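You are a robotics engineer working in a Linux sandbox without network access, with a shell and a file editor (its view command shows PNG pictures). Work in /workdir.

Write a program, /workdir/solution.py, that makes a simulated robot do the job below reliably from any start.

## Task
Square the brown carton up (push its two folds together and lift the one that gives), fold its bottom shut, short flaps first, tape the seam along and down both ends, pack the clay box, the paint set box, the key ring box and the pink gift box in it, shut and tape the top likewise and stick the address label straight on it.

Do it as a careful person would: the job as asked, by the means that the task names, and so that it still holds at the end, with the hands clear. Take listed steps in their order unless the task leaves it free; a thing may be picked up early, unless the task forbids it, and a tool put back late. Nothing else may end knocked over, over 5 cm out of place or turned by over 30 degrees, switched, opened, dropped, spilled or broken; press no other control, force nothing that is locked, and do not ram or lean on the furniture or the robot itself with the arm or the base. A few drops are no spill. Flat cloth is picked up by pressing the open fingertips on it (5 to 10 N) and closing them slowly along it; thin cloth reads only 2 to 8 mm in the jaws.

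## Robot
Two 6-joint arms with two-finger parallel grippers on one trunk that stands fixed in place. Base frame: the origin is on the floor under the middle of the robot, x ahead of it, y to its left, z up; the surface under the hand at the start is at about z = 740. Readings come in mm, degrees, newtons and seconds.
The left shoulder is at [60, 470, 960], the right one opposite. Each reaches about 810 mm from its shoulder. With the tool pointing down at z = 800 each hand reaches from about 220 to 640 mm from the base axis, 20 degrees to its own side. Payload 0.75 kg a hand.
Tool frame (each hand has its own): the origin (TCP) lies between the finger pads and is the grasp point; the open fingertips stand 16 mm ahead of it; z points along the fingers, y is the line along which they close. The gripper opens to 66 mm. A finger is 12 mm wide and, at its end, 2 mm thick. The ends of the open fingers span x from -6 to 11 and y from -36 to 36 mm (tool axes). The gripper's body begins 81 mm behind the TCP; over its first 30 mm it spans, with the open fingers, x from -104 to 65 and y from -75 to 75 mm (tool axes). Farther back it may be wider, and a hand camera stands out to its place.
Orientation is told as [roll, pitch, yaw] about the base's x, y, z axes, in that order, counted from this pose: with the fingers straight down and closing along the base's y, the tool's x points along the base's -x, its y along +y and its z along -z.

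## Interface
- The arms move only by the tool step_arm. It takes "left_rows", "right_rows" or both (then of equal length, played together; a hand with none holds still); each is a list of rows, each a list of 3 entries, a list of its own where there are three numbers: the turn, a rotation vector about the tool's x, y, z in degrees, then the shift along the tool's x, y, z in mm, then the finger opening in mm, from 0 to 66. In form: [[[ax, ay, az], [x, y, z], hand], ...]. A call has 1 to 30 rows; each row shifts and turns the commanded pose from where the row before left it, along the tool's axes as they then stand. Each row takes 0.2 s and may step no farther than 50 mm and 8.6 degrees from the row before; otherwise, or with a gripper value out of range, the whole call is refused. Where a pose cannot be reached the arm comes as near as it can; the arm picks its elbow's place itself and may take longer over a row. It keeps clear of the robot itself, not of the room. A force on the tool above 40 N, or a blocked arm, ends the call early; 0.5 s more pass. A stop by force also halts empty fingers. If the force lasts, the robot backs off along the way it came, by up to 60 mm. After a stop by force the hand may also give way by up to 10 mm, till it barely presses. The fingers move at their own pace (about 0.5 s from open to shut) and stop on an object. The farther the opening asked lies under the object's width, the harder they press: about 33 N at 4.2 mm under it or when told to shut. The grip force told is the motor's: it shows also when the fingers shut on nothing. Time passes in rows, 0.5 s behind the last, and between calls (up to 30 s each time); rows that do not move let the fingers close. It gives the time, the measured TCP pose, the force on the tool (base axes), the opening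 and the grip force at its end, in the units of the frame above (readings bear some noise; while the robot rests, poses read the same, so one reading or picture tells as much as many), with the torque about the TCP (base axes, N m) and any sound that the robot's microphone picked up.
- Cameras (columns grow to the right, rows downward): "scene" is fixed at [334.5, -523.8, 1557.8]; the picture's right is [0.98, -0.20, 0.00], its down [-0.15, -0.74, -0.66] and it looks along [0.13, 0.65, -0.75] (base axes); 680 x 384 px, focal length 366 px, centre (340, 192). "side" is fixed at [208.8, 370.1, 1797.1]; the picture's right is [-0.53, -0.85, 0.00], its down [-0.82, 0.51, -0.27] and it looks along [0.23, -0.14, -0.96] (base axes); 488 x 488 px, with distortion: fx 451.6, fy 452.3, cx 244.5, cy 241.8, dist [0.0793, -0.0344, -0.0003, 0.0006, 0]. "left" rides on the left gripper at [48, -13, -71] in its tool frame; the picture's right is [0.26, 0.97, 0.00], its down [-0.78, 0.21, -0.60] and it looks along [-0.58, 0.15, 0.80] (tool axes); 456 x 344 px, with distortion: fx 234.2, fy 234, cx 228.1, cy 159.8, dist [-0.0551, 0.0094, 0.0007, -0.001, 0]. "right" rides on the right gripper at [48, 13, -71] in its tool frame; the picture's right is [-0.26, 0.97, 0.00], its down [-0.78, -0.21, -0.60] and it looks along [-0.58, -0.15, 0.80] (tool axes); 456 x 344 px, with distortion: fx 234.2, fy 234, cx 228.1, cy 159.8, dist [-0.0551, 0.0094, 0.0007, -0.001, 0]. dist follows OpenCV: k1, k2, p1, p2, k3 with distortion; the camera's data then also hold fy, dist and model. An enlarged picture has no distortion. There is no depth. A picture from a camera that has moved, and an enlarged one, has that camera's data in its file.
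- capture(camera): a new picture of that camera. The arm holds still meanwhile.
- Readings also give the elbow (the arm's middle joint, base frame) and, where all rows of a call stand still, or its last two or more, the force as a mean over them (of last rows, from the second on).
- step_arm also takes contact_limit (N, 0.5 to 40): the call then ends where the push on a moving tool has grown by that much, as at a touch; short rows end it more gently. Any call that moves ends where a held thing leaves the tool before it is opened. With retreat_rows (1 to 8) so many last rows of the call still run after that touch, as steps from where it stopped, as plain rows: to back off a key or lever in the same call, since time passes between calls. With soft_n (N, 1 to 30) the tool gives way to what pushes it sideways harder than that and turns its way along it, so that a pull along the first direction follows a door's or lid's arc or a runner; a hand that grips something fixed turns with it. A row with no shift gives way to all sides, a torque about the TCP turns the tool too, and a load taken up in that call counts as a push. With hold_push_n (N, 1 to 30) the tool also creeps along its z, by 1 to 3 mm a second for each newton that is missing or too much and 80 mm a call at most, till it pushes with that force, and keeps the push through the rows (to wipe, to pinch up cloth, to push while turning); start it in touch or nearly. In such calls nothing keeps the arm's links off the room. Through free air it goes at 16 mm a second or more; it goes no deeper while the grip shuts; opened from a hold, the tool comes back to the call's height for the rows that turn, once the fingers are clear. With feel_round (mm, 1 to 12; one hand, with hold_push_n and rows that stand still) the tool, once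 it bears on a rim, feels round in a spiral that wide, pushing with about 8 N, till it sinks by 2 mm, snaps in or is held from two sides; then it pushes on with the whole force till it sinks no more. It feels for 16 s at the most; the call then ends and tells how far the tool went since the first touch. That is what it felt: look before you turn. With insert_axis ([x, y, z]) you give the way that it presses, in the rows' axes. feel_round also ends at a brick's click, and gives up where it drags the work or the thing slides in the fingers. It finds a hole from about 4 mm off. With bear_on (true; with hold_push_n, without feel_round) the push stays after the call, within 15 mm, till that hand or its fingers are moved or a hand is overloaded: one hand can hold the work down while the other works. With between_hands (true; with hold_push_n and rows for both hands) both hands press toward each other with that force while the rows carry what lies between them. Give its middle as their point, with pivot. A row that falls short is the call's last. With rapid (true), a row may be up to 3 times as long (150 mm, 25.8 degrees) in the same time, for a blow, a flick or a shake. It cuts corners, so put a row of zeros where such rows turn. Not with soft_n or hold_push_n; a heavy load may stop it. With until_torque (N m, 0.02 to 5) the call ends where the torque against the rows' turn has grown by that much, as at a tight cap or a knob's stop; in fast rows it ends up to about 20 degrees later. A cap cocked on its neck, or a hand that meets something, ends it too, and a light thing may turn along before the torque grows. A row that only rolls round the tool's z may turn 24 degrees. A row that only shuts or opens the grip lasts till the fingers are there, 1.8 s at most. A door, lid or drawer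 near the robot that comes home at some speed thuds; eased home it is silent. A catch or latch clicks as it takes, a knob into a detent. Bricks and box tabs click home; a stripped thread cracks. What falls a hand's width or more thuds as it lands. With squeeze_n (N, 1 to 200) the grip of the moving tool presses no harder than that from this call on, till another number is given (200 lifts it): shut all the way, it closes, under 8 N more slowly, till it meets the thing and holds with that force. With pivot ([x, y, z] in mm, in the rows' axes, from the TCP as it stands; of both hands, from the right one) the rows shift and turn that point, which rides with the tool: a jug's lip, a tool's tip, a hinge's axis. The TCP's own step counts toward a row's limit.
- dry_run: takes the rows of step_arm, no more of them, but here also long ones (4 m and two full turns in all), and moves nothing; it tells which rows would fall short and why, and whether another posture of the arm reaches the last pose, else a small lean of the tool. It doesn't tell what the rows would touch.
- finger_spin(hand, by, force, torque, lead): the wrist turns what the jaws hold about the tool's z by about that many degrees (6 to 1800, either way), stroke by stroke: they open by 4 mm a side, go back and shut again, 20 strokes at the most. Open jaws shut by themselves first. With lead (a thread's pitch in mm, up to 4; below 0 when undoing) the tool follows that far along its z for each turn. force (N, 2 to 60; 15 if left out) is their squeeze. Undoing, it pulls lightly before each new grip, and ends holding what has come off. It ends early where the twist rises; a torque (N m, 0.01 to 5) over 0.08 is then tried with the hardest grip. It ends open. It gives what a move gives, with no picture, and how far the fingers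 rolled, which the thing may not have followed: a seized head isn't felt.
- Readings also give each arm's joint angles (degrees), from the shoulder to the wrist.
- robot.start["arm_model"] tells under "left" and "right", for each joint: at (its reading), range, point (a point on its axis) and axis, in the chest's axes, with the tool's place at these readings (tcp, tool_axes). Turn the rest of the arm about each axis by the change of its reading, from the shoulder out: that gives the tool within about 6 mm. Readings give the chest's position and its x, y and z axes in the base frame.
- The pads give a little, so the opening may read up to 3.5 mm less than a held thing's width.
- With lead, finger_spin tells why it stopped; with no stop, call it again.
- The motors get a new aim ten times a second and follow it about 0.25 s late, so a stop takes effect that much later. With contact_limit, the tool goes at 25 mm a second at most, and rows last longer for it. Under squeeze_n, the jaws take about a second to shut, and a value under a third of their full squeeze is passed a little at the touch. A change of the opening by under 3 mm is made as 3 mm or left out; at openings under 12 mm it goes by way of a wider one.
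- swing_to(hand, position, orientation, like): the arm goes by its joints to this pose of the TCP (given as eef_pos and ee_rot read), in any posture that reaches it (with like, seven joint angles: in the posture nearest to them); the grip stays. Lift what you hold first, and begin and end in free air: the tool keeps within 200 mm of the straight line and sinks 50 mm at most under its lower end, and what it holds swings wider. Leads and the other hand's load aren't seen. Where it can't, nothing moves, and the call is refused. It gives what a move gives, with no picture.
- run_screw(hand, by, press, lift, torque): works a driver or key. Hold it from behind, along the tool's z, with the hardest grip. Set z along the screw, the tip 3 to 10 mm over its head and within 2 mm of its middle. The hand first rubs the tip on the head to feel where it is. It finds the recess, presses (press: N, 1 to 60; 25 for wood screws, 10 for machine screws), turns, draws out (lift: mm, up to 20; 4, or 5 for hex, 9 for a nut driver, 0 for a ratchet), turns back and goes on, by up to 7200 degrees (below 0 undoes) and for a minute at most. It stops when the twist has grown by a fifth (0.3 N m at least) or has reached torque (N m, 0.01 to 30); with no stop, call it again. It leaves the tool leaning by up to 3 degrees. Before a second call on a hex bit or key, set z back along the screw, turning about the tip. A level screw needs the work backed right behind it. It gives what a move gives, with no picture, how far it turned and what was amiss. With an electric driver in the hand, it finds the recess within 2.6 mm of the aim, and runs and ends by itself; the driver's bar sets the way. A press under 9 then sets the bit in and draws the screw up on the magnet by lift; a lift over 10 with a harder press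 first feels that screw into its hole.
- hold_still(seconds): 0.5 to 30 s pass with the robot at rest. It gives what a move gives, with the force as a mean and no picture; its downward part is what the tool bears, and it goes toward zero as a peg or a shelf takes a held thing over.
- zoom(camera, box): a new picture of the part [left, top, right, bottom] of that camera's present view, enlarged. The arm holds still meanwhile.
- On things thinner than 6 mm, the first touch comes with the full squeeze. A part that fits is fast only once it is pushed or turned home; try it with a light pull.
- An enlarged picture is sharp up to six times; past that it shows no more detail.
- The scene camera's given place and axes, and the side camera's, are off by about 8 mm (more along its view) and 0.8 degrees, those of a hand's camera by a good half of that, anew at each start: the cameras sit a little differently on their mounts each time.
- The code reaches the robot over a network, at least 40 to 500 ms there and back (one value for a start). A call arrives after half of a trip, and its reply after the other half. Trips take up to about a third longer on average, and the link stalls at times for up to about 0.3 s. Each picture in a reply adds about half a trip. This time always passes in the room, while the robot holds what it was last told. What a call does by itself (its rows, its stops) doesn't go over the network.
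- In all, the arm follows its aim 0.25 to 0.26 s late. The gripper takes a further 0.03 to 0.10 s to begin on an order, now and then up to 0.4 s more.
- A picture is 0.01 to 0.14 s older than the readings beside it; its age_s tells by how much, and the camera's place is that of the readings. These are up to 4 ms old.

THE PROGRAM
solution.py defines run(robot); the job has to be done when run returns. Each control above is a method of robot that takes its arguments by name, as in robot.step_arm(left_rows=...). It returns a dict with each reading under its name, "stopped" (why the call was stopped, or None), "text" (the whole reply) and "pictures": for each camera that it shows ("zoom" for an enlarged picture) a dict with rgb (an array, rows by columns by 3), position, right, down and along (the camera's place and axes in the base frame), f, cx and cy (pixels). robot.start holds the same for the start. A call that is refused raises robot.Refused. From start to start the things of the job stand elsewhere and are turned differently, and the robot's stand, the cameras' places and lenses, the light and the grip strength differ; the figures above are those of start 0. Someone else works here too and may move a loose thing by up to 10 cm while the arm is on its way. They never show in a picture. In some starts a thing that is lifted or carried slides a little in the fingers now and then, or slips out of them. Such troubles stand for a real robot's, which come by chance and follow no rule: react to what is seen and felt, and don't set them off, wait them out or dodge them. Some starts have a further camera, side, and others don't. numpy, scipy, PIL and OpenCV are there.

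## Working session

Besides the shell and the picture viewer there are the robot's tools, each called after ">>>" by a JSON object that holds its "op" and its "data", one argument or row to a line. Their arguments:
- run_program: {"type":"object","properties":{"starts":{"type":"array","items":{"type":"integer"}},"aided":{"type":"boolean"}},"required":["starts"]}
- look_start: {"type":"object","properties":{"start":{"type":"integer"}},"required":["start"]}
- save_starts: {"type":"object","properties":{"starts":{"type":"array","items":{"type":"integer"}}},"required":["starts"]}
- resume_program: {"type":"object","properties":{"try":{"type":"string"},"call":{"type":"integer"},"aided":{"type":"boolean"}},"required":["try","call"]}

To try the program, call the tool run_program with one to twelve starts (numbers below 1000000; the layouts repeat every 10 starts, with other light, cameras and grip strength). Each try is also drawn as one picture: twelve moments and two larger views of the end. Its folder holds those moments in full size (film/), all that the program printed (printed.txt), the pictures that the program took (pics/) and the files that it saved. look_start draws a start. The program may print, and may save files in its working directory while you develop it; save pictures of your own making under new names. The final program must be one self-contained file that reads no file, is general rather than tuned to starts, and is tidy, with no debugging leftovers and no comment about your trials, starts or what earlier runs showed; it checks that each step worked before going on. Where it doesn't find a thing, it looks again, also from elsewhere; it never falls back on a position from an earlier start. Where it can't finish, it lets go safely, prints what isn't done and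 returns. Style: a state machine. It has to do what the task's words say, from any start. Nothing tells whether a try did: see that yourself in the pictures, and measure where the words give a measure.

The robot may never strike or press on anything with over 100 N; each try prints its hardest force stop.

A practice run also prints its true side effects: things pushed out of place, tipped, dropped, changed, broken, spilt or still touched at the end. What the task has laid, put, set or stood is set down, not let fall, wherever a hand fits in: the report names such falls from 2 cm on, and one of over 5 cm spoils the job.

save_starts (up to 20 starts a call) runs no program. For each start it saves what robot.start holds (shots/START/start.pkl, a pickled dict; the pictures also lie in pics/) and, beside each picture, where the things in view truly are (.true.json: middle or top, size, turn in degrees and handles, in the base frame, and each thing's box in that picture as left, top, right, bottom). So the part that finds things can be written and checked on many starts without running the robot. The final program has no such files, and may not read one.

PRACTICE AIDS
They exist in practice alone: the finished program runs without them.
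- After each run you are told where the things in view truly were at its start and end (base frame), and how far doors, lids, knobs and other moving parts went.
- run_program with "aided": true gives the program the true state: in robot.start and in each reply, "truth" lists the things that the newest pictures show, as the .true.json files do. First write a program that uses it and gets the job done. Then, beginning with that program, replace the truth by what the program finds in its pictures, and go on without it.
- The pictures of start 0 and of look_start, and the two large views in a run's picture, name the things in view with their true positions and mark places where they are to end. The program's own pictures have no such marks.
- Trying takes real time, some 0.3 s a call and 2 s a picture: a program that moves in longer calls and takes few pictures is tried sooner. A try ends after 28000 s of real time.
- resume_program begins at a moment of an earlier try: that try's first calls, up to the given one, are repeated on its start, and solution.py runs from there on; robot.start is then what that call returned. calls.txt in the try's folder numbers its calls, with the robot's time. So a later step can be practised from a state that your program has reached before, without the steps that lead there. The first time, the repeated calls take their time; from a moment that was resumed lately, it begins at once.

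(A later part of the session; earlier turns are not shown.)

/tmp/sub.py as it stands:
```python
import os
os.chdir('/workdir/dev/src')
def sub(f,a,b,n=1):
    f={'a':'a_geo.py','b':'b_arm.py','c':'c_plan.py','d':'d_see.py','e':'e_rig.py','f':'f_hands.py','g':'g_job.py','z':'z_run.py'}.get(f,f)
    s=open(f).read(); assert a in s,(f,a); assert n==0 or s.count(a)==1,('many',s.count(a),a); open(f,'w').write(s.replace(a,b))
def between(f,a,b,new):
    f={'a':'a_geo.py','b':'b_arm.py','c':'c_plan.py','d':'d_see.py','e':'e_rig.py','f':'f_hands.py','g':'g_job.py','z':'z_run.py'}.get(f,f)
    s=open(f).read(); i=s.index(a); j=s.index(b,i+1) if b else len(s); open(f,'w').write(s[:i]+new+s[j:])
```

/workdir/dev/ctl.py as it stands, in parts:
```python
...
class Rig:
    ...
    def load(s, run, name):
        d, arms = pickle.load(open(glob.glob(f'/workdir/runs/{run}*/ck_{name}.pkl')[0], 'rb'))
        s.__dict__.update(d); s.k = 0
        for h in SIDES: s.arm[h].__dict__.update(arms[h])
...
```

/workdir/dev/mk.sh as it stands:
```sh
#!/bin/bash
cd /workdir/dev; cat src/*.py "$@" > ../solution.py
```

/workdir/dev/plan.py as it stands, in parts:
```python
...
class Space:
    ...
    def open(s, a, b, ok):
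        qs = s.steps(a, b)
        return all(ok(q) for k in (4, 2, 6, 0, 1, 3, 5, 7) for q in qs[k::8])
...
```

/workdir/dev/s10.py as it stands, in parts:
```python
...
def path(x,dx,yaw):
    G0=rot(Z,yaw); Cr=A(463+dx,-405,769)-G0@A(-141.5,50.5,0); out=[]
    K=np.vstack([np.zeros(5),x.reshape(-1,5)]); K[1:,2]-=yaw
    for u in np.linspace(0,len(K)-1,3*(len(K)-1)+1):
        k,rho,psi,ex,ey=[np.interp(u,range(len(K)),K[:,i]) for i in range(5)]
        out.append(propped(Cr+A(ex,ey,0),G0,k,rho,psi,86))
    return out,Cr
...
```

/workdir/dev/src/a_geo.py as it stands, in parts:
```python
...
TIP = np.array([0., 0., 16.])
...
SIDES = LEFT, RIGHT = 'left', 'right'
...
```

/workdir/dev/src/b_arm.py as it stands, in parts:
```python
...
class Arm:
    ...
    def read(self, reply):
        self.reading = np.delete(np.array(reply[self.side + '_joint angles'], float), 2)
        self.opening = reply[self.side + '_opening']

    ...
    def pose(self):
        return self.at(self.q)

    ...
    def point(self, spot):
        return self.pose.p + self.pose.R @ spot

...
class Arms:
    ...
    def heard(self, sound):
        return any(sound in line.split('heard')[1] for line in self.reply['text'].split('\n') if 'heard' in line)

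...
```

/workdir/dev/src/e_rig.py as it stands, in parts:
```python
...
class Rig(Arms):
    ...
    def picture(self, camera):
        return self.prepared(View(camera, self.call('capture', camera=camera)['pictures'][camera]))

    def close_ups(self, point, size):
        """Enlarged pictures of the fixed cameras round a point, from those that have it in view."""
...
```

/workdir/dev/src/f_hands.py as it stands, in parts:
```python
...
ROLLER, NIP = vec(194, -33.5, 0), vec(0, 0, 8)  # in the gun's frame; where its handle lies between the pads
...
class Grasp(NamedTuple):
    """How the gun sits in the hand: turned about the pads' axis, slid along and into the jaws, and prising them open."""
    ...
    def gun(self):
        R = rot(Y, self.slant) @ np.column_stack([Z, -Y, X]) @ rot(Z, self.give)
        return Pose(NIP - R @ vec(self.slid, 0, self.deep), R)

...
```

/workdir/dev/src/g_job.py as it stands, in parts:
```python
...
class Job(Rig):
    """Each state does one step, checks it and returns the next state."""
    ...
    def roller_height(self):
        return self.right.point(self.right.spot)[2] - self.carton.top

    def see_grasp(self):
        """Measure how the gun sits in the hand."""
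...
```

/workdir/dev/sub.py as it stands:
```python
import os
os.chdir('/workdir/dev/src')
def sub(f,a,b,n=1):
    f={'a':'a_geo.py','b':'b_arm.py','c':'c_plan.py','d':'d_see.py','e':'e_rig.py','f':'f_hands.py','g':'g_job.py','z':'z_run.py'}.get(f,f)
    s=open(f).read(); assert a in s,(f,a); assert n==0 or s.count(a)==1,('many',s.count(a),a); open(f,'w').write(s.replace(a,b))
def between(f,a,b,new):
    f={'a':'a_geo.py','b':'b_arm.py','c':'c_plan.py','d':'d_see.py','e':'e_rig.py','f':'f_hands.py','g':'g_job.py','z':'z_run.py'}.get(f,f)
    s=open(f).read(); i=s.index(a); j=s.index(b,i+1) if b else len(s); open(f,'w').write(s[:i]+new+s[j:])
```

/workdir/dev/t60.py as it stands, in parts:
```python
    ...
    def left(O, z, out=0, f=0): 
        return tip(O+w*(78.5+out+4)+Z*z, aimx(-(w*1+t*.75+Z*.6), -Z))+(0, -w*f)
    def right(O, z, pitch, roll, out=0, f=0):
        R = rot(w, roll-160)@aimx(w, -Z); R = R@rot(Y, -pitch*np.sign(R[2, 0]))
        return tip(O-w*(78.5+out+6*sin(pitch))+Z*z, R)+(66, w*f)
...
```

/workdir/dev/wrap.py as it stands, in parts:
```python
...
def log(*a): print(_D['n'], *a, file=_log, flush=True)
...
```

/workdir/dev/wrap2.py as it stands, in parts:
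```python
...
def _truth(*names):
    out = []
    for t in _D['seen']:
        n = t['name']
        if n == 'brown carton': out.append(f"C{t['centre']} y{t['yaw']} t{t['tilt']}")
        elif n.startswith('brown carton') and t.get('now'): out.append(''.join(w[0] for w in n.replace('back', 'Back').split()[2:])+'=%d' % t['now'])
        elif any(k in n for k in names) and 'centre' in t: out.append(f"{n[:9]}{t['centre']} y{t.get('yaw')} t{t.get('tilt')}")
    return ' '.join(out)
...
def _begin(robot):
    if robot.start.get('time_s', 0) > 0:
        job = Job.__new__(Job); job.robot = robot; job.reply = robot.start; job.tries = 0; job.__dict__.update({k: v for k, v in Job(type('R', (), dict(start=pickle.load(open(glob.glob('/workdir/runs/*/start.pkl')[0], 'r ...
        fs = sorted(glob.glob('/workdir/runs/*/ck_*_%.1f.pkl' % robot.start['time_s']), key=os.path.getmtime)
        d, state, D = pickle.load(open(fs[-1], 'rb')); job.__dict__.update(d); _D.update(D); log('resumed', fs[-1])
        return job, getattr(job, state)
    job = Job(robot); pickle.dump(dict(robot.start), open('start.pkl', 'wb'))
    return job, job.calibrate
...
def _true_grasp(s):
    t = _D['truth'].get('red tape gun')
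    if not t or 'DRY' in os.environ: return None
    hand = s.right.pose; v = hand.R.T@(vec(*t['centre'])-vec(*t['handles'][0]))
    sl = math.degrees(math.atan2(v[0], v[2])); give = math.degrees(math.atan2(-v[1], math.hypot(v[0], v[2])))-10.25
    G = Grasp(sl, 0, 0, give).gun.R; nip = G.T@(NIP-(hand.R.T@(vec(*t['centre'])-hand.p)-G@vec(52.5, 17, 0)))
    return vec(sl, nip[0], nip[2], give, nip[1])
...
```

```bash
cd /workdir; ls runs | tail -12; cat runs/096*/log.txt | cut -c1-220 | head -150
```

```text
091_start25
091_start8
092_start13
093_start13
094_start20
094_start22
094_start23
094_start25
095_start20
095_start22
095_start25
096_start20
178 resumed /workdir/runs/095_start20/ck_178_tape_first_end_373.4.pkl
178 STATE tape_first_end t 373.4
179   L1547 r e[-0.2 -2.1  1.4] o21.6 F[-12  -2  -4] q[ 84 -36]
183    fit 4 [ 81.9  -2.3 -14.7   0.1] doubt [0.2 0.7 0.3 0.4] share 0.16 131
183    grasp [ 81.9  -2.3 -14.7   0. ] true [ 81.2   3.2 -15.8  -0.4   4.4] o 21.6 grip 32.5
184   L1549 r e[-0.3  0.4  5.7] o21.6 F[-11  -1   0] q[ 85 -52]
184       roller s -142 w -0 z -45 aim [-142.  -50.  -52.] push 0.0 F 0.0 give 0.0 dq [-0.  -0.6 -0.1 -0.6  0.1  0.6] 
185    EXP est z -45 true s -142 w 2 z -39 give 0.0/-0.6 slid 1 F 0.0 o 21.6 dq6 0.6 
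186   L1549 r e[-1.3  3.5 -2.9] o21.6 F[ 15   0 -11] q[ 88 -52]
186       roller s -123 w 0 z -51 aim [-127.  -50.  -52.] push 2.0 F 1.2 give 0.0 dq [ 0.3  0.4 -0.1  0.1 -0.2  0.4] 
187    EXP est z -51 true s -123 w 1 z -45 give 0.0/-0.3 slid 1 F 1.2 o 21.6 dq6 0.4 
188   NOTE heard: rip
188   L1549 r e[-0.5  2.9 -1.1] o21.6 F[ 18  -2 -11] q[ 88 -52]
188       roller s -122 w 1 z -49 aim [-125.  -50.  -52.] push 6.5 F 5.9 give 0.0 dq [ 0.2  0.3 -0.2 -0.1 -0.1  0.7] RIP
189    EXP est z -49 true s -124 w 2 z -47 give 0.0/1.0 slid 1 F 5.9 o 21.6 dq6 0.7 RIP
190   L1549 r e[-0.2  1.6 -1. ] o21.6 F[ 18  -2 -11] q[ 89 -52]
190       roller s -121 w 0 z -49 aim [-123.9  -50.4  -52. ] push 6.5 F 6.2 give 0.0 dq [ 0.1  0.2 -0.2 -0.  -0.1  0.9] 
191    EXP est z -49 true s -123 w 1 z -46 give 0.0/0.6 slid 1 F 6.2 o 21.6 dq6 0.9 
192   L1549 r e[ 0.1  0.8 -0.1] o21.6 F[16 -2 -9] q[ 89 -52]
192       roller s -121 w 1 z -48 aim [-123.3  -51.   -52. ] push 6.5 F 6.3 give 0.0 dq [ 0.1  0.1 -0.1  0.1 -0.   0.8] 
193    EXP est z -48 true s -124 w -0 z -47 give 0.0/0.9 slid 1 F 6.3 o 21.6 dq6 0.8 
194   L1549 r e[-1.1  2.1  1.8] o21.6 F[-7 -5 -1] q[ 89 -52]
194       roller s -121 w 1 z -48 aim [-122.9  -48.9  -53. ] push 6.5 F 6.0 give 0.0 dq [ 0.2 -0.2  0.1  0.1 -0.  -0.3] 
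195    EXP est z -48 true s -123 w 1 z -46 give 0.0/1.1 slid 1 F 6.0 o 21.6 dq6 -0.3 
196   L1549 r e[-1.6  3.7  3.3] o21.6 F[-7 -4 -1] q[ 88 -53]
196       roller s -121 w 1 z -46 aim [-121.9  -44.4  -54.3] push 6.5 F 5.7 give 0.0 dq [ 0.4 -0.3 -0.  -0.  -0.1 -1.5] 
197    EXP est z -46 true s -124 w 3 z -47 give 0.0/1.8 slid 1 F 5.7 o 21.6 dq6 -1.5 
198   L1549 r e[-2.3  4.2  2.3] o22.0 F[-3 -4 -2] q[ 88 -53]
198       roller s -119 w 1 z -43 aim [-120.2  -38.7  -55.7] push 6.5 F 5.5 give 0.0 dq [ 0.4 -0.2  0.1  0.1 -0.1 -2.1] 
199    EXP est z -48 true s -124 w 3 z -45 give 1.6/2.3 slid 2 F 5.5 o 22.0 dq6 -2.1 
200   L1549 r e[-2.6  4.6  0.4] o22.8 F[  5  -3 -10] q[ 88 -53]
200       roller s -117 w -0 z -38 aim [-118.2  -30.3  -57. ] push 6.5 F 5.6 give 1.6 dq [ 0.4  0.   0.  -0.1 -0.4 -2.5] 
201    EXP est z -48 true s -123 w 2 z -44 give 4.8/5.3 slid 1 F 5.6 o 22.8 dq6 -2.5 
202   NOTE heard: rip
202   L1549 r e[-1.6  2.5 -2.9] o23.6 F[  7  -3 -10] q[ 88 -54]
202       roller s -117 w -1 z -30 aim [-116.5  -20.   -58.3] push 6.5 F 6.1 give 4.8 dq [ 0.2  0.4  0.  -0.  -0.4 -2.6] RIP
203    EXP est z -40 true s -123 w 1 z -39 give 8.0/9.2 slid 0 F 6.1 o 23.6 dq6 -2.6 RIP
204   L1549 r e[ 0.8 -1.8 -3.6] o23.6 F[ 10  -3 -12] q[ 87 -54]
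204       roller s -121 w -0 z -24 aim [-115.6  -11.3  -59.7] push 6.5 F 6.9 give 8.0 dq [-0.2  0.3  0.   0.   0.  -3.2] 
205    EXP est z -24 true s -123 w 0 z -25 give 8.0/9.5 slid 0 F 6.9 o 23.6 dq6 -3.2 
206   NOTE heard: rip
206   L1549 r e[ 0.8 -2.2  3.5] o23.6 F[-6 -5 -3] q[ 87 -54]
206       roller s -122 w -0 z -14 aim [-116.4   -8.6  -61. ] push 6.5 F 7.0 give 8.0 dq [-0.2 -0.3 -0.1 -0.2 -0.  -2.6] RIP
207    EXP est z -14 true s -123 w 1 z -15 give 8.0/9.2 slid -1 F 7.0 o 23.6 dq6 -2.6 RIP
208   L1549 r e[ 0.6 -0.2  3.5] o24.0 F[-6 -6 -2] q[ 86 -55]
208       roller s -121 w -0 z -15 aim [-117.5   -8.8  -62.3] push 6.5 F 6.7 give 8.0 dq [-0.1 -0.2 -0.3 -0.5  0.  -2.3] 
209    EXP est z -20 true s -123 w -0 z -15 give 9.6/9.5 slid -0 F 6.7 o 24.0 dq6 -2.3 
210   L1549 r e[ 1.3 -2.7  4.8] o24.0 F[-5 -4  0] q[ 86 -55]
210       roller s -123 w -0 z -6 aim [-117.9   -4.3  -63.7] push 6.5 F 7.2 give 9.6 dq [-0.3 -0.4 -0.2 -0.3  0.1 -1.5] 
211    EXP est z -6 true s -98 w -0 z 13 give 9.6/4.8 slid -20 F 7.2 o 24.0 dq6 -1.5 
212   NOTE heard: snap
212   L1549 r e[-12.8  28.2   6.1] o23.2 F[-10  -1   0] q[ 86 -56]
212       roller s -90 w 3 z 7 aim [-119.2   -4.6  -64. ] push 6.5 F 0.2 give 9.6 dq [ 2.7 -0.6  0.1 -0.3 -0.3  2. ] 
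213    EXP est z 18 true s -88 w -1 z 17 give 6.4/7.5 slid -1 F 0.2 o 23.2 dq6 2.0 
214   L1549 r e[-6.1 15.3  6.8] o22.0 F[14 -1 -7] q[ 88 -56]
214       roller s -90 w 2 z 0 aim [-106.7  -14.9  -64. ] push 6.5 F 3.2 give 6.4 dq [ 1.4 -0.3 -0.4 -0.2 -0.6  2.9] 
215    EXP est z 16 true s -89 w -2 z 15 give 1.6/3.0 slid 1 F 3.2 o 22.0 dq6 2.9 
216   L1549 r e[-1.6  7.7 12.3] o21.6 F[1 0 4] q[ 89 -56]
216       roller s -89 w 3 z 4 aim [-100.2  -26.6  -64. ] push 1.0 F 0.6 give 1.6 dq [ 0.7 -0.6 -0.5  0.3 -0.6  6. ] 
217    EXP est z 10 true s -90 w -2 z 16 give 0.0/-0.9 slid 0 F -0.6 o 21.6 dq6 6.0 
218   L1549 r e[-0.8  0.   5.6] o21.6 F[-12  -1   1] q[ 82 -56]
218       roller s -139 w -1 z -21 aim [-140.   -26.6  -64. ] push 0.0 F 0.1 give 0.0 dq [-0.1 -0.5  0.1 -0.1 -0.4  0.4] 
219    EXP est z -21 true s -140 w -5 z -15 give 0.0/-0.5 slid 0 F 0.1 o 21.6 dq6 0.4 
221   L1551 r e[ 0.3  1.3 -0.7] o21.6 F[12  5 -6] q[106 -31]
221       roller s -109 w 0 z 33 aim [-110.   34.    0.] push 0.0 F 0.1 give 0.0 dq [ 0.   0.2 -0.3 -0.8  0.2  0.7] 
221 STATE tape_seam t 421.8
225    fit 4 [ 85.4  -2.9 -14.3   0. ] doubt [0.3 0.8 0.5 0.8] share 0.26 58
225    grasp [ 85.4  -2.9 -14.3   0. ] true [ 83.1   3.7 -15.7  -0.5   3.1] o 21.6 grip 33.1
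226   NOTE heard: rip
226   L1557 r e[ 0.6  0.6 -5.4] o21.6 F[-1  0  3] q[ 99 -22]
226       roller s -99 w -2 z 5 aim [-97.  11.   0.] push 10.0 F 0.0 give 0.0 dq [-0.   0.4  0.1 -0.7  0.1 -0.1] RIP
227   L1562 r e[ 2.7 -3.5  1. ] o21.6 F[8 6 1] q[101 -22]
227       roller s -91 w -1 z 6 aim [-82.    5.3   0. ] push 12.0 F 1.2 give 0.0 dq [-0.5 -0.  -0.1 -0.8 -0.1 -0.6] 
228   L1562 r e[ 3.1 -3.8  1.1] o21.6 F[8 4 3] q[102 -21]
228       roller s -77 w -0 z 5 aim [-66.    5.3   0. ] push 12.0 F 1.2 give 0.0 dq [-0.5 -0.1 -0.1 -0.3 -0.  -1.4] 
229   L1562 r e[ 3.1 -3.9  1.1] o21.6 F[9 4 3] q[103 -20]
229       roller s -61 w -0 z 5 aim [-50.    5.3   0. ] push 12.0 F 1.1 give 0.0 dq [-0.5 -0.1  0.   0.4 -0.  -2.2] 
230   L1562 r e[ 2.6 -3.1  1.4] o21.6 F[8 5 2] q[103 -18]
230       roller s -42 w -1 z 6 aim [-34.    5.3   0. ] push 12.0 F 1.0 give 0.0 dq [-0.4 -0.1 -0.1 -0.6  0.2 -0.7] 
231   L1562 r e[ 3.2 -3.7  0.9] o21.6 F[7 4 3] q[104 -18]
231       roller s -28 w -0 z 5 aim [-18.    5.3   0. ] push 12.0 F 1.0 give 0.0 dq [-0.4 -0.1  0.   0.5  0.1 -1.9] 
232   NOTE heard: snap, rip
232   L1561 l e[ 0.7  0.4 -3.4] o66.0 F[ 1 -2 -6] q[86 41]
233   NOTE heard: rip
233   L1562 r e[ 2.5 -3.3  1.8] o21.6 F[7 4 2] q[104 -18]
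233       roller s -10 w 0 z 6 aim [-2.   5.3  0. ] push 12.0 F 1.1 give 0.0 dq [-0.5 -0.2  0.1 -0.3 -0.2 -0.8] RIP
234   NOTE heard: rip
234   L1562 r e[ 2.8 -4.4  1.5] o21.6 F[ 2 -1  2] q[104 -17]
234       roller s 5 w -1 z 6 aim [14.   5.3  3.5] push 12.0 F 1.4 give 0.0 dq [-0.6 -0.4  0.2 -0.9  0.2 -0.3] RIP
235   L1562 r e[ 4.7 -3.1  1.3] o21.6 F[-1 -5  6] q[104 -18]
235       roller s 19 w 2 z 6 aim [30.   5.3  7.5] push 12.0 F 1.4 give 0.0 dq [-0.6  0.1 -0.1 -0.8 -0.3 -0.7] 
236   NOTE heard: rip
236   L1562 r e[ 4.2 -1.7  0.6] o21.6 F[-1 -6  6] q[102 -20]
236       roller s 34 w 1 z 6 aim [46.   5.3 11.5] push 12.0 F 0.8 give 0.0 dq [-0.4  0.2 -0.3  0.8 -0.1 -2.9] RIP
237   NOTE heard: rip
237   L1562 r e[ 5.5 -2.4  0.9] o21.6 F[-2 -6  5] q[101 -22]
237       roller s 49 w 2 z 7 aim [62.   5.3 15.5] push 12.0 F 1.5 give 0.0 dq [-0.7  0.1 -0.2 -0.4  0.2 -1.7] RIP
238   NOTE heard: rip
238   L1562 r e[ 4.2 -1.6  0.2] o21.6 F[-1 -8  5] q[ 99 -26]
238       roller s 67 w 1 z 7 aim [78.   5.3 19.5] push 12.0 F 1.3 give 0.0 dq [-0.6  0.  -0.1 -0.5  0.3 -1.4] RIP
239   NOTE heard: rip
239   L1562 r e[ 4.3 -2.2 -0. ] o21.6 F[-1 -7  5] q[ 97 -29]
239       roller s 85 w 1 z 6 aim [94.   5.3 23.5] push 12.0 F 1.3 give 0.0 dq [-0.5 -0.   0.1 -0.6  0.1 -0.8] RIP
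240   NOTE heard: rip
240   L1562 r e[ 3.1 -1.  -0.7] o21.6 F[ 0 -9  4] q[ 94 -33]
240       roller s 102 w 1 z 6 aim [110.    5.3  27.5] push 12.0 F 0.8 give 0.0 dq [-0.3  0.1  0.  -0.2  0.  -1.3] RIP
241   L1563 r e[ 1.  -1.   0.9] o21.6 F[-1 -9 -1] q[ 92 -37]
241       roller s 102 w 0 z 7 aim [105.    5.3  38.8] push 4.6 F 0.4 give 0.0 dq [-0.2 -0.2  0.2 -0.2  0.2 -0.4] 
243   L1565 l e[ 0.8 -1.   2.2] o0.0 F[ 1 -1  4] q[53 68]
244   L1566 l e[ 0.9 -0.2  2.4] o0.0 F[ 2  0 24] q[54 68]
245   L1567 r e[ 1.7 -2.3  1.2] o21.6 F[  0 -12  -2] q[ 82 -44]
245       roller s 138 w -1 z 31 aim [140.  30.  60.] push 0.0 F 0.5 give 0.0 dq [-0.2 -0.5  0.6  0.   0.2  0.2] 
245 STATE tape_last_end t 465.6
246   L1571 r e[ 0.2 -1.5  3.1] o21.6 F[  0 -13  -2] q[ 79 -46]
246       roller s 140 w -1 z 1 aim [142.  -3.  68.] push 0.0 F 0.0 give 0.0 dq [ 0.  -0.4  0.3 -0.2 -0.3 -0.3] 
247    EXP est z 1 true s 148 w 0 z 0 give -0.0/-0.6 slid 3 F 0.0 o 21.6 dq6 -0.3 
248   L1571 r e[ 4.2 -0.5 -4.1] o21.6 F[-1 17 -9] q[ 82 -45]
248       roller s 122 w 0 z -4 aim [127.  -3.  68.] push 2.0 F 1.2 give -0.0 dq [-0.4  0.4 -0.1  0.3  0.  -1.1] 
249    EXP est z -4 true s 129 w 1 z -5 give -0.0/-0.6 slid 3 F 1.2 o 21.6 dq6 -1.1 
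250   NOTE heard: rip
250   L1571 r e[ 2.8 -0.4 -2. ] o21.6 F[-4 20 -8] q[ 83 -45]
250       roller s 120 w 1 z -1 aim [125.  -3.  68.] push 6.5 F 5.8 give -0.0 dq [-0.3  0.2  0.1 -0.4 -0.  -1. ] RIP
251    EXP est z -1 true s 128 w 2 z -3 give -0.0/-1.1 slid 3 F 5.8 o 21.6 dq6 -1.0 RIP
252   L1571 r e[ 1.7  0.  -0.1] o21.6 F[-4 20 -8] q[ 83 -45]
252       roller s 120 w 2 z 0 aim [123.7  -4.2  68. ] push 6.5 F 6.1 give -0.0 dq [-0.2  0.1 -0.  -0.4 -0.1 -1.2] 
253    EXP est z 0 true s 128 w 2 z -3 give -0.0/-1.2 slid 3 F 6.1 o 21.6 dq6 -1.2 
254   L1571 r e[ 1.4 -0.3  0.1] o21.6 F[-4 11 -7] q[ 83 -45]
254       roller s 119 w 0 z -2 aim [122.9  -5.9  68. ] push 6.5 F 6.3 give -0.0 dq [-0.1  0.1 -0.1  0.  -0.2 -1.3] 
255    EXP est z -2 true s 129 w -0 z -6 give -0.0/-1.6 slid 3 F 6.3 o 21.6 dq6 -1.3 
256   L1571 r e[ 2.5 -1.   3.2] o21.6 F[-4  5  0] q[ 84 -46]
256       roller s 118 w 1 z -4 aim [122.5 -10.4  68. ] push 6.5 F 5.9 give -0.0 dq [-0.2 -0.3  0.1 -0.3 -0.  -0.8] 
257    EXP est z -4 true s 129 w -3 z -8 give -0.0/-2.0 slid 4 F 5.9 o 21.6 dq6 -0.8 
258   L1571 r e[ 2.4 -0.9  5.3] o21.6 F[-4  4  1] q[ 84 -46]
258       roller s 118 w 1 z -9 aim [121.4 -15.8  68. ] push 6.5 F 5.9 give -0.0 dq [-0.2 -0.5  0.  -0.2  0.  -0.8] 
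259    EXP est z -9 true s 127 w -2 z -12 give -0.0/-1.5 slid 4 F 5.9 o 21.6 dq6 -0.8 
260   L1571 r e[ 1.3 -0.2  4.9] o22.0 F[-4  4  1] q[ 84 -46]
260       roller s 117 w 1 z -13 aim [120.2 -21.   67.7] push 6.5 F 6.3 give -0.0 dq [-0.1 -0.3 -0.3  0.3 -0.1 -1.4] 
261    EXP est z -18 true s 129 w -6 z -20 give -1.6/-2.8 slid 4 F 6.3 o 22.0 dq6 -1.4 
262   NOTE heard: rip
262   L1571 r e[0.6 0.3 1.5] o22.0 F[-5 18 -8] q[ 85 -46]
262       roller s 118 w 1 z -20 aim [119.9 -23.4  66.3] push 6.5 F 6.5 give -1.6 dq [ 0.   0.1 -0.3  0.  -0.3 -0.8] RIP
263    EXP est z -20 true s 129 w -6 z -24 give -1.6/-3.4 slid 4 F 6.5 o 22.0 dq6 -0.8 RIP
264   L1571 r e[ 2.5  0.1 -1.8] o22.4 F[ -5  18 -10] q[ 85 -46]
264       roller s 116 w 1 z -25 aim [120.  -26.9  65. ] push 6.5 F 6.0 give -1.6 dq [-0.2  0.3 -0.2  0.  -0.1 -1.1] 
265    EXP est z -30 true s 128 w -9 z -31 give -3.2/-3.9 slid 3 F 6.0 o 22.4 dq6 -1.1 
266   L1571 r e[ 1.2 -0.1 -2.7] o22.4 F[ -4  19 -10] q[ 86 -45]
266       roller s 116 w -0 z -27 aim [119.  -27.4  63.7] push 6.5 F 6.4 give -3.2 dq [-0.   0.4 -0.1 -0.  -0.3 -0.7] 
267    EXP est z -27 true s 128 w -9 z -31 give -3.2/-5.4 slid 5 F 6.4 o 22.4 dq6 -0.7 
268   L1571 r e[ 2.   0.  -2.1] o22.8 F[-5 17 -8] q[ 86 -45]
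268       roller s 115 w 1 z -30 aim [118.8 -31.2  62.3] push 6.5 F 6.2 give -3.2 dq [-0.1  0.4 -0.2 -0.  -0.3 -0.9] 
```

```bash
cd /workdir; cat runs/096*/log.txt | cut -c1-200 | sed -n 151,200p; grep -n "roller\|grasp\|STATE" runs/095_start20/log.txt | sed -n 10,80p | cut -c1-200
```

```text
269    EXP est z -35 true s 128 w -10 z -35 give -4.8/-5.8 slid 4 F 6.2 o 22.8 dq6 -0.9 
270   L1571 r e[-0.7  0.4 -2.1] o22.8 F[-4 19 -9] q[ 87 -45]
270       roller s 117 w -0 z -33 aim [118.2 -33.3  61. ] push 6.5 F 6.8 give -4.8 dq [ 0.1  0.3 -0.1 -0.1 -0.3 -0.5] 
271    EXP est z -33 true s 127 w -12 z -34 give -4.8/-6.5 slid 3 F 6.8 o 22.8 dq6 -0.5 
272   NOTE heard: rip
272   L1571 r e[ 2.1 -0.6 -2. ] o23.2 F[ -4  18 -10] q[ 87 -45]
272       roller s 115 w -0 z -37 aim [118.8 -38.1  59.7] push 6.5 F 6.2 give -4.8 dq [-0.1  0.2 -0.1  0.3 -0.3 -1.1] RIP
273    EXP est z -42 true s 128 w -13 z -41 give -6.4/-7.5 slid 4 F 6.2 o 23.2 dq6 -1.1 RIP
274   L1571 r e[ 0.1  0.  -0.3] o23.2 F[-4 19 -8] q[ 87 -45]
274       roller s 117 w -1 z -39 aim [118.3 -40.8  58.3] push 6.5 F 6.9 give -6.4 dq [ 0.2  0.2 -0.3  0.7 -0.5 -1.1] 
275    EXP est z -39 true s 127 w -14 z -41 give -6.4/-7.9 slid 3 F 6.9 o 23.2 dq6 -1.1 
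276   L1571 r e[ 0.7 -0.1  0.4] o23.6 F[-4 18 -8] q[ 88 -45]
276       roller s 115 w 0 z -43 aim [119.  -46.6  57. ] push 6.5 F 6.6 give -6.4 dq [ 0.   0.1 -0.2  0.2 -0.4 -1.5] 
277    EXP est z -47 true s 128 w -13 z -46 give -8.0/-8.7 slid 3 F 6.6 o 23.6 dq6 -1.5 
278   L1571 r e[-0.8  0.  -0.8] o23.6 F[-4 18 -8] q[ 89 -45]
278       roller s 118 w -1 z -50 aim [119.1 -50.7  56. ] push 6.5 F 6.9 give -8.0 dq [ 0.2  0.2 -0.1  0.2 -0.3 -0.8] 
279    EXP est z -50 true s 129 w -13 z -51 give -8.0/-9.8 slid 3 F 6.9 o 23.6 dq6 -0.8 
280   L1571 r e[ 0.7 -1.   0.4] o23.6 F[-2  1 -4] q[ 89 -45]
280       roller s 117 w -1 z -49 aim [119.9 -51.3  56. ] push 1.0 F 1.0 give -8.0 dq [-0.  -0.1  0.1  0.1 -0.2 -0.6] 
281    EXP est z -49 true s 128 w -14 z -49 give -8.0/-9.3 slid 4 F 1.0 o 23.6 dq6 -0.6 
282   L1571 r e[ 0.3 -0.3  2. ] o23.6 F[  0 -12  -2] q[ 85 -45]
282       roller s 139 w 1 z -49 aim [140.  -51.3  56. ] push 0.0 F 0.1 give -8.0 dq [-0.  -0.2  0.1 -0.4 -0.2 -0.1] 
283    EXP est z -49 true s 150 w -11 z -49 give -8.0/-9.5 slid 4 F -0.1 o 23.6 dq6 -0.1 
284   NOTE heard: snap
284   L1572 r e[ 0.3  0.1 -6.6] o23.6 F[  0   4 -10] q[ 84 -42]
284       roller s 188 w -1 z 40 aim [190.  45.  42.] push 0.0 F 0.0 give -8.0 dq [-0.   0.3  0.4 -0.  -0.1 -0.3] 
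285   L1573 l e[ 0.6 -0.8 -3.2] o0.0 F[ 0 -1 -6] q[46 74]
287   L1576 r e[ 0.7  1.  -1.5] o21.6 F[ 2 13 -5] q[100 -34]
287       roller s 149 w 0 z 48 aim [150.  50.  10.] push 0.0 F 0.0 give 0.0 dq [ 0.   0.3 -0.2  0.5 -0.  -0.6] 
292 END C[363.0, -92.0, 866.0] y-41.0 t90 clay box[522.0, 544.0, 765.0] y9.0 t0 paint set[530.0, 464.0, 763.0] y2.0 t0 key ring [538.0, 385.0, 761.0] y12.0 t0 pink gift[545.0, 305.0, 767.0] y-1.0 t0 a
293 END C[363.0, -92.0, 866.0] y-41.0 t90 clay box[522.0, 544.0, 765.0] y9.0 t0 paint set[530.0, 464.0, 763.0] y2.0 t0 key ring [538.0, 385.0, 761.0] y12.0 t0 pink gift[545.0, 305.0, 767.0] y-1.0 t0 a
66:133 STATE true_up t 273.9
69:139 STATE crease t 279.0
74:145 STATE shut t 300.0
86:165 STATE fetch_gun t 339.0
97:178 STATE tape_first_end t 373.4
100:183    grasp [ 81.7  -2.8 -14.1   0. ] true [ 81.7   2.5 -15.1   0.    3.5] o 21.6 grip 33.1
102:184       roller s -142 w -0 z -35 aim (-142, -34, -55) push 0.0 give 0.0 dq [ 0.1 -0.4  0.2 -0.2 -0.1 -1.1] 
104:185       roller s -129 w -2 z -40 aim (-128, -34, -55) push 0.0 give 0.0 dq [-0.1  0.5 -0.3 -0.5 -0.3 -0.6] 
106:186       roller s -127 w -0 z -39 aim (-125, -34, -55) push 2.5 give 0.0 dq [-0.   0.3 -0.3 -0.2 -0.1 -1.1] 
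108:187       roller s -126 w 0 z -41 aim (-125, np.float64(-33.31932937318675), -55) push 4.0 give 0.0 dq [ 0.2  0.3  0.   0.1 -0.1 -2. ] 
111:188       roller s -126 w -0 z -40 aim (-125, np.float64(-31.73018191669229), -55) push 5.5 give 0.0 dq [ 0.2  0.2  0.1  0.  -0.2 -2.2] RIP
113:189       roller s -125 w 1 z -30 aim (-125, np.float64(-19.64777165958583), -60) push 5.5 give 0.0 dq [ 0.5 -0.4  0.1 -0.2  0.  -4.2] 
115:190       roller s -125 w 0 z -30 aim (-125, np.float64(-18.021245863654883), -60) push 7.0 give 0.0 dq [ 0.5 -0.2  0.1 -0.1 -0.1 -4.2] 
117:191       roller s -125 w 0 z -30 aim (-125, np.float64(-16.5064793872956), -60) push 8.5 give 0.0 dq [ 0.5 -0.1 -0.1 -0.3 -0.1 -4.2] 
119:192       roller s -121 w 0 z -17 aim (-125, np.float64(-2.1836049653944656), -64) push 8.5 give 0.0 dq [ 0.9 -0.5  0.2 -0.2 -0.2 -5.6] 
121:193       roller s -121 w 1 z -16 aim (-125, np.float64(4.83398381592724), -64) push 10.0 give 3.4 dq [ 0.9  0.1 -0.  -0.4 -0.1 -5.7] 
123:194       roller s -124 w 0 z -12 aim (-125, np.float64(13.730448673095452), -64) push 10.0 give 8.6 dq [ 0.8  0.4 -0.2 -0.7 -0.1 -6.4] 
126:195       roller s -128 w 1 z -7 aim (-125, np.float64(20.635082709583685), -64) push 10.0 give 13.8 dq [ 0.5  0.3  0.  -0.2  0.1 -7.3] RIP
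128:196       roller s -120 w 0 z 15 aim (-125, np.float64(19.79790373868269), -64) push 1.5 give 15.5 dq [ 0.5  0.1 -0.1 -0.2 -0.3 -1.2] 
130:197       roller s -138 w -2 z 21 aim (-138, np.float64(19.79790373868269), -64) push 0.0 give 12.0 dq [-0.  -0.5 -0.  -0.5 -0.2 -0.5] 
132:199       roller s -108 w 0 z 33 aim (-110, 34, 0) push 0.0 give 0.0 dq [-0.   0.1  0.  -0.1 -0.1  0.5] 
133:199 STATE tape_seam t 409.6
135:203    grasp [ 85.3  -7.5 -14.6   0. ] true [ 83.7  -0.7 -15.4   0.2   3.1] o 21.6 grip 33.0
138:204       roller s -97 w -0 z 11 aim (-97, 11, 0) push 10.0 give 0.0 dq [-0.3  0.3 -0.4 -1.2  0.   1.9] RIP
141:205       roller s -85 w -1 z 11 aim (-82, np.float64(10.623303786208226), 0) push 12.0 give 0.0 dq [-0.5 -0.  -0.1 -1.3  0.   1.5] RIP
144:206       roller s -70 w -1 z 10 aim (-66, np.float64(10.623303786208226), 0) push 12.0 give 0.0 dq [-0.6  0.1 -0.  -0.6 -0.   1. ] RIP
146:207       roller s -53 w 0 z 11 aim (-50, np.float64(10.623303786208226), 0) push 12.0 give 0.0 dq [-0.4  0.  -0.   0.4 -0.1 -0.1] 
149:208       roller s -38 w -0 z 11 aim (-34, np.float64(10.623303786208226), 0) push 12.0 give 0.0 dq [-0.6 -0.   0.1 -0.5 -0.1  0.9] RIP
152:209       roller s -21 w -0 z 12 aim (-18, np.float64(10.623303786208226), 0) push 12.0 give 0.0 dq [-0.5 -0.1 -0.  -0.1  0.1  0.5] RIP
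156:211       roller s -4 w 1 z 12 aim (-2, np.float64(10.623303786208226), 0) push 12.0 give 0.0 dq [-0.3 -0.1  0.1  1.9 -0.1 -1.2] RIP
159:212       roller s 8 w -1 z 12 aim (14, np.float64(10.623303786208226), 3.5) push 12.0 give 0.0 dq [-0.6 -0.4  0.2 -0.8  0.1  0.7] RIP
162:213       roller s 21 w 1 z 12 aim (30, np.float64(10.623303786208226), 7.5) push 12.0 give 0.0 dq [-0.7  0.1 -0.3  0.2  0.2 -0.9] RIP
164:214       roller s 36 w 1 z 13 aim (46, np.float64(10.623303786208226), 11.5) push 12.0 give 0.0 dq [-0.3 -0.  -0.3  1.5  0.  -3. ] 
167:215       roller s 49 w 3 z 12 aim (62, np.float64(10.623303786208226), 15.5) push 12.0 give 0.0 dq [-0.6  0.2 -0.2 -0.5 -0.2 -1.8] RIP
170:216       roller s 65 w 2 z 12 aim (78, np.float64(10.623303786208226), 19.5) push 12.0 give 0.0 dq [-0.4  0.3 -0.3  0.6 -0.3 -3. ] RIP
173:217       roller s 82 w 1 z 13 aim (94, np.float64(10.623303786208226), 23.5) push 12.0 give 0.0 dq [-0.3  0.1 -0.1  0.1 -0.3 -2.7] RIP
175:218       roller s 97 w 1 z 11 aim (110, np.float64(10.623303786208226), 27.5) push 12.0 give 0.0 dq [-0.4  0.3 -0.1  0.1 -0.1 -2.9] 
178:219       roller s 100 w 0 z 12 aim (105, np.float64(10.623303786208226), np.float64(38.79999999999999)) push 4.6 give 0.0 dq [-0.2 -0.   0.1 -0.1 -0.1 -0.5] RIP
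182:223       roller s 143 w -1 z 25 aim (140, 30, 60) push 0.0 give 0.0 dq [-0.  -0.3  0.4  0.1 -0.1  2. ] 
183:223 STATE tape_last_end t 453.5
185:224       roller s 144 w -2 z -12 aim (142, -10, 68) push 0.0 give 0.0 dq [ 0.1 -0.4  0.3  0.  -0.4  1.4] 
187:225       roller s 130 w -2 z -18 aim (128, -10, 68) push 0.0 give -0.0 dq [ 0.   0.3  0.2  0.  -0.1  1.6] 
189:226       roller s 127 w -2 z -22 aim (125, -10, 68) push 2.5 give -0.0 dq [-0.1  0.4  0.2  0.2 -0.2  2.3] 
191:227       roller s 125 w -2 z -20 aim (125, np.float64(-5.993860851980742), 68) push 4.0 give -0.0 dq [-0.3  0.3  0.4  0.2 -0.3  3. ] 
193:228       roller s 123 w -1 z -17 aim (125, np.float64(-3.1541589700212285), 68) push 5.5 give -0.0 dq [-0.7  0.2  0.4 -0.1 -0.1  3.6] 
196:229       roller s 122 w 0 z -15 aim (125, np.float64(-1.7306483468628926), 68) push 7.0 give -0.0 dq [-0.9  0.1  0.3 -0.1 -0.2  3.9] RIP
198:230       roller s 121 w -0 z -22 aim (125, np.float64(-11.959748569157227), 63) push 7.0 give -1.7 dq [-0.9  0.2  0.   0.3 -0.4  2.7] 
200:231       roller s 119 w 1 z -26 aim (125, np.float64(-12.155315915503195), 63) push 8.5 give -3.4 dq [-1.4  0.   0.3  0.1 -0.3  4.5] 
202:232       roller s 119 w 1 z -27 aim (125, np.float64(-8.304748502565985), 63) push 10.0 give -6.9 dq [-1.7  0.1  0.6 -0.2 -0.4  6.1] 
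204:233       roller s 118 w 2 z -24 aim (125, np.float64(-4.107019896422173), 63) push 10.0 give -10.3 dq [-1.8  0.2  0.3  0.1 -0.7  6.6] 
206:234       roller s 122 w 2 z -25 aim (125, np.float64(0.6036061130139956), 63) push 10.0 give -15.5 dq [-1.9  0.4  0.2  0.3 -0.4  7.8] 
208:235       roller s 133 w 1 z -22 aim (125, np.float64(7.684729186835455), 63) push 10.0 give -22.4 dq [-1.2  0.3  0.2  0.5 -0.2  9.2] 
211:236       roller s 144 w -0 z -20 aim (125, np.float64(10.9380725356379), 63) push 10.0 give -27.5 dq [-0.4  0.3 -0.1  0.5 -0.1 10.2] RIP
213:237       roller s 143 w 1 z -17 aim (125, np.float64(7.2845850581387595), 63) push 10.0 give -27.5 dq [-0.3  0.  -0.1  0.1 -0.1  9.3] 
215:238       roller s 143 w -0 z -24 aim (125, np.float64(-9.645827488444297), 58) push 10.0 give -27.5 dq [ 0.4  0.2 -0.2 -0.  -0.2  5.9] 
217:239       roller s 143 w -1 z -30 aim (125, np.float64(-16.986307187909063), 58) push 10.0 give -27.5 dq [ 0.3 -0.3  0.  -0.1 -0.5  6.8] 
220:240       roller s 143 w -1 z -32 aim (125, np.float64(-21.716764685157898), 58) push 10.0 give -27.5 dq [ 0.3 -0.5 -0.   0.1 -0.2  6.3] RIP
222:241       roller s 143 w -1 z -37 aim (125, np.float64(-25.19556857871379), 58) push 10.0 give -27.5 dq [ 0.3 -0.5  0.2 -0.  -0.1  6.5] 
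224:242       roller s 143 w -2 z -37 aim (125, np.float64(-26.381367694771313), 58) push 1.5 give -27.5 dq [ 0.6 -0.4  0.2  0.1 -0.1  5.4] 
226:243       roller s 143 w -2 z -31 aim (138, np.float64(-26.381367694771313), 58) push 0.0 give -27.5 dq [ 0.1 -0.5  0.6 -0.1  0.   2.4] 
228:244       roller s 191 w -2 z 37 aim (190, 45, 42) push 0.0 give -27.5 dq [-0.1  0.3  0.2  0.5 -0.   0.8] 
231:247       roller s 149 w -0 z 47 aim (150, 50, 10) push 0.0 give 0.0 dq [-0.1  0.2  0.   0.6 -0.1 -0.1] 
232:247 STATE return_gun t 494.2
234:251    grasp [ 87.1 -13.7 -16.4   0. ] true [ 85.6  -8.  -16.5  -2.6   3.4] o 22.0 grip 32.7
245:261 STATE flip t 526.3
256:281 STATE spread t 576.7
263:295 STATE spread t 607.5
266:301 STATE pack t 613.0
281:321 STATE pack t 649.1
296:341 STATE pack t 684.5
```

```bash
cd /workdir; ls runs/096_start20 | head -30; cat > /tmp/x.py <<'EOF'
TRUE_GRASP=False
STOP='tape_last_end'
def tape_seam(self):
    c = carton = self.carton
    self.see_grasp()
    def tell(tag):
        r = self.heard('rip'); sn = self.heard('snap'); self.picture(RIGHT); t = _true_grasp(self); G = Grasp(*t[:4]); p = self.right.point(G.point(ROLLER)+G.gun.R@(-Y*t[4]))-c.centre
        gz = self.right.pose.R@G.gun.R
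        self.picture('scene')
        log('   EXP', tag, 'true s %.0f w %.0f z %.0f roll %.1f lean %.1f' % (p@c.t, p@c.w, p[2]-c.top, math.degrees(math.asin(gz[2,2])), math.degrees(math.asin(-gz[:,0]@c.t))), 'RIP'*r, 'SNAP'*sn, _truth(), 'left', self.left.point(TIP)[2]-c.top)
        return r
    self.roll((-97, 22, 0), (-97, 11, 0, -Z * 10), step=3); tell('land')
    height = self.roller_height()
    for s in (-82, -66):
        self.roll((s, height, 0, -Z * 12)); tell('go')
    for push in (14, 16, 18):
        self.roll((s, height, 0, -Z * push)); tell('push %d' % push)
    s = -50
    self.roll((s, height, 0, -Z * 12)); tell('go')
    for roll in (2, 4, -2, -4):
        self.roll((s, height, 0, -Z * 12, 0, roll)); tell('roll %d' % roll)
    s = -34
    self.roll((s, height, 0, -Z * 12)); tell('go')
    for lean in (-4, -8, 5, 10):
        self.roll((s, height, lean, -Z * 12)); tell('lean %d' % lean)
    self.close_ups(c.point(-50, 0, c.top), 250)
    return self.tape_last_end
Job.tape_seam = tape_seam
EOF
cd dev; ./mk.sh wrap.py wrap2.py /tmp/x.py
```

```text
calls.txt
ck_178_tape_first_end_373.4.pkl
ck_221_tape_seam_421.8.pkl
ck_245_tape_last_end_465.6.pkl
ck_291_return_gun_509.9.pkl
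film
film.png
log.txt
pics
printed.txt
solution.py
views.pkl
```

>>> {"op": "resume_program", "data": {
  "try": "096_start20",
  "call": 221,
  "aided": true
}}

```text
start 20: the program crashed; ended at 422 s after 0 calls; force stops 0; side effects: carton back bottom is still touched; carton front bottom is still touched; ca gun is still touched; picture: runs/097_start20/film.png
truly, at the start (base frame, mm): brown carton middle [430.0, 100.0, 742.0], turned -90.0 degrees; clay box middle [522.0, 544.0, 765.0], turned 9.0 degrees; brown carton inside top [385.0, 100.0, 818.0], turned -90.0 degrees; paint set box middle [530.0, 464.0, 763.0], turned 2.0 degrees; key ring box middle [538.0, 385.0, 761.0], turned 12.0 degrees; pink gift box middle [545.0, 305.0, 767.0], turned -1.0 degrees; address label middle [469.0, -250.0, 815.0], turned -90.0 degrees; brown carton back bottom flap middle [341.0, -50.0, 751.0], turned to 0.0 degrees (shut 90.0, open 0.0); brown carton back wall middle [430.0, -50.0, 751.0], turned to 178.0 degrees (shut 90.0, open 0.0); brown carton front bottom flap middle [341.0, 100.0, 742.0], turned to 0.0 degrees (shut 90.0, open 0.0); order ware board middle [529.0, 424.0, 744.0], turned 6.0 degrees; brown carton left bottom flap middle [345.0, 135.0, 748.0], turned to 0.0 degrees (shut 90.0, open 0.0); brown carton left wall middle [430.0, 135.0, 748.0], turned to 2.0 degrees (shut 90.0, open 0.0); brown carton back top flap middle [519.0, -50.0, 751.0], turned to 0.0 degrees (shut 90.0, open 0.0); brown carton front top flap middle [519.0, 100.0, 742.0], turned to 0.0 degrees (shut 90.0, open 0.0); brown carton left top flap middle [515.0, 135.0, 748.0], turned to 0.0 degrees (shut 90.0, open 0.0)
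truly, at the end (base frame, mm): brown carton middle [359.0, -97.0, 866.0], turned -41.0 degrees; clay box middle [522.0, 544.0, 765.0], turned 9.0 degrees; brown carton inside top [409.0, -38.0, 911.0], turned -41.0 degrees; paint set box middle [530.0, 464.0, 763.0], turned 2.0 degrees; key ring box middle [538.0, 385.0, 761.0], turned 12.0 degrees; pink gift box middle [545.0, 305.0, 767.0], turned -1.0 degrees; address label middle [469.0, -250.0, 815.0], turned -90.0 degrees; brown carton left bottom flap middle [352.0, 8.0, 898.0], turned to 112.3 degrees (shut 90.0, open 0.0); brown carton back bottom flap middle [439.0, -14.0, 916.0], turned to 90.9 degrees (shut 90.0, open 0.0); brown carton front bottom flap middle [383.0, -68.0, 916.0], turned to 90.9 degrees (shut 90.0, open 0.0); red tape gun middle [522.0, -157.0, 1092.0], turned 49.0 degrees; brown carton left wall middle [327.0, 32.0, 866.0], turned to 87.2 degrees (shut 90.0, open 0.0); brown carton back wall middle [464.0, 15.0, 866.0], turned to 92.8 degrees (shut 90.0, open 0.0); brown carton right bottom flap middle [470.0, -90.0, 898.0], turned to 112.5 degrees (shut 90.0, open 0.0); brown carton left top flap middle [327.0, 32.0, 781.0], turned to 0.0 degrees (shut 90.0, open 0.0); brown carton right wall middle [496.0, -114.0, 866.0], turned to 87.2 degrees (shut 90.0, open 0.0)
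truly, parts that move: brown carton back bottom flap turns from 90 (shut) to 0 (open) degrees: 0 at the start, 0 to 90.9 on the way, 90.9 at the end; brown carton back wall turns from 90 (shut) to 0 (open) degrees: 178 at the start, 92.8 to 178 on the way, 92.8 at the end; brown carton front bottom flap turns from 90 (shut) to 0 (open) degrees: 0 at the start, 0 to 90.9 on the way, 90.9 at the end; brown carton left bottom flap turns from 90 (shut) to 0 (open) degrees: 0 at the start, 0 to 112.9 on the way, 112.3 at the end; brown carton left wall turns from 90 (shut) to 0 (open) degrees: 2 at the start, 2 to 87.2 on the way, 87.2 at the end; brown carton back top flap turns from 90 (shut) to 0 (open) degrees: 0 at the start, 0 to 0 on the way, 0 at the end; brown carton front top flap turns from 90 (shut) to 0 (open) degrees: 0 at the start, 0 to 0 on the way, 0 at the end; brown carton left top flap turns from 90 (shut) to 0 (open) degrees: 0 at the start, 0 to 0 on the way, 0 at the end
Traceback (most recent call last):
  File "solution.py", line 1829, in run
    job, state = _begin(robot); count = {}; last = None
                 ~~~~~~^^^^^^^
  File "solution.py", line 1824, in _begin
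    d, state, D = pickle.load(open(fs[-1], 'rb')); job.__dict__.update(d); _D.update(D); log('resumed', fs[-1])
                                   ~~^^^^
IndexError: list index out of range
```

```bash
cd /workdir; sed -n 216,226p runs/096_start20/calls.txt | cut -c1-150; tail -3 runs/097_start20/calls.txt | cut -c1-150
```

```text
216 405.9 s step_arm
217 406.1 s capture
218 409.7 s step_arm
219 409.9 s capture
220 416.7 s step_arm
221 421.8 s step_arm
222 422.0 s capture
223 422.3 s capture
224 422.6 s zoom
225 422.9 s zoom
226 427.2 s step_arm
219 410.2 s capture
220 417.0 s step_arm
221 422.1 s step_arm
```

```bash
cd /workdir/dev; python - <<'EOF'
exec(open('/workdir/dev/sub.py').read())
sub('../wrap2.py', """        fs = sorted(glob.glob('/workdir/runs/*/ck_*_%.1f.pkl' % robot.start['time_s']), key=os.path.getmtime)
""", """        fs = [f for f in sorted(glob.glob('/workdir/runs/*/ck_*_*.pkl'), key=os.path.getmtime)[-400:] if abs(float(f.split('_')[-1][:-4])-robot.start['time_s']) < 4]
        def _miss(f):
            try: a = pickle.load(open(f, 'rb'))[0]['arm']
            except Exception: return 1e9
            return sum(np.abs(a[h].reading-np.delete(robot.start[h+'_joint angles'], 2)).sum() for h in SIDES)+abs(float(f.split('_')[-1][:-4])-robot.start['time_s'])*.3
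        fs = sorted(fs, key=lambda f: -_miss(f))
""")
EOF
./mk.sh wrap.py wrap2.py /tmp/x.py
```

```text
(no output)
```

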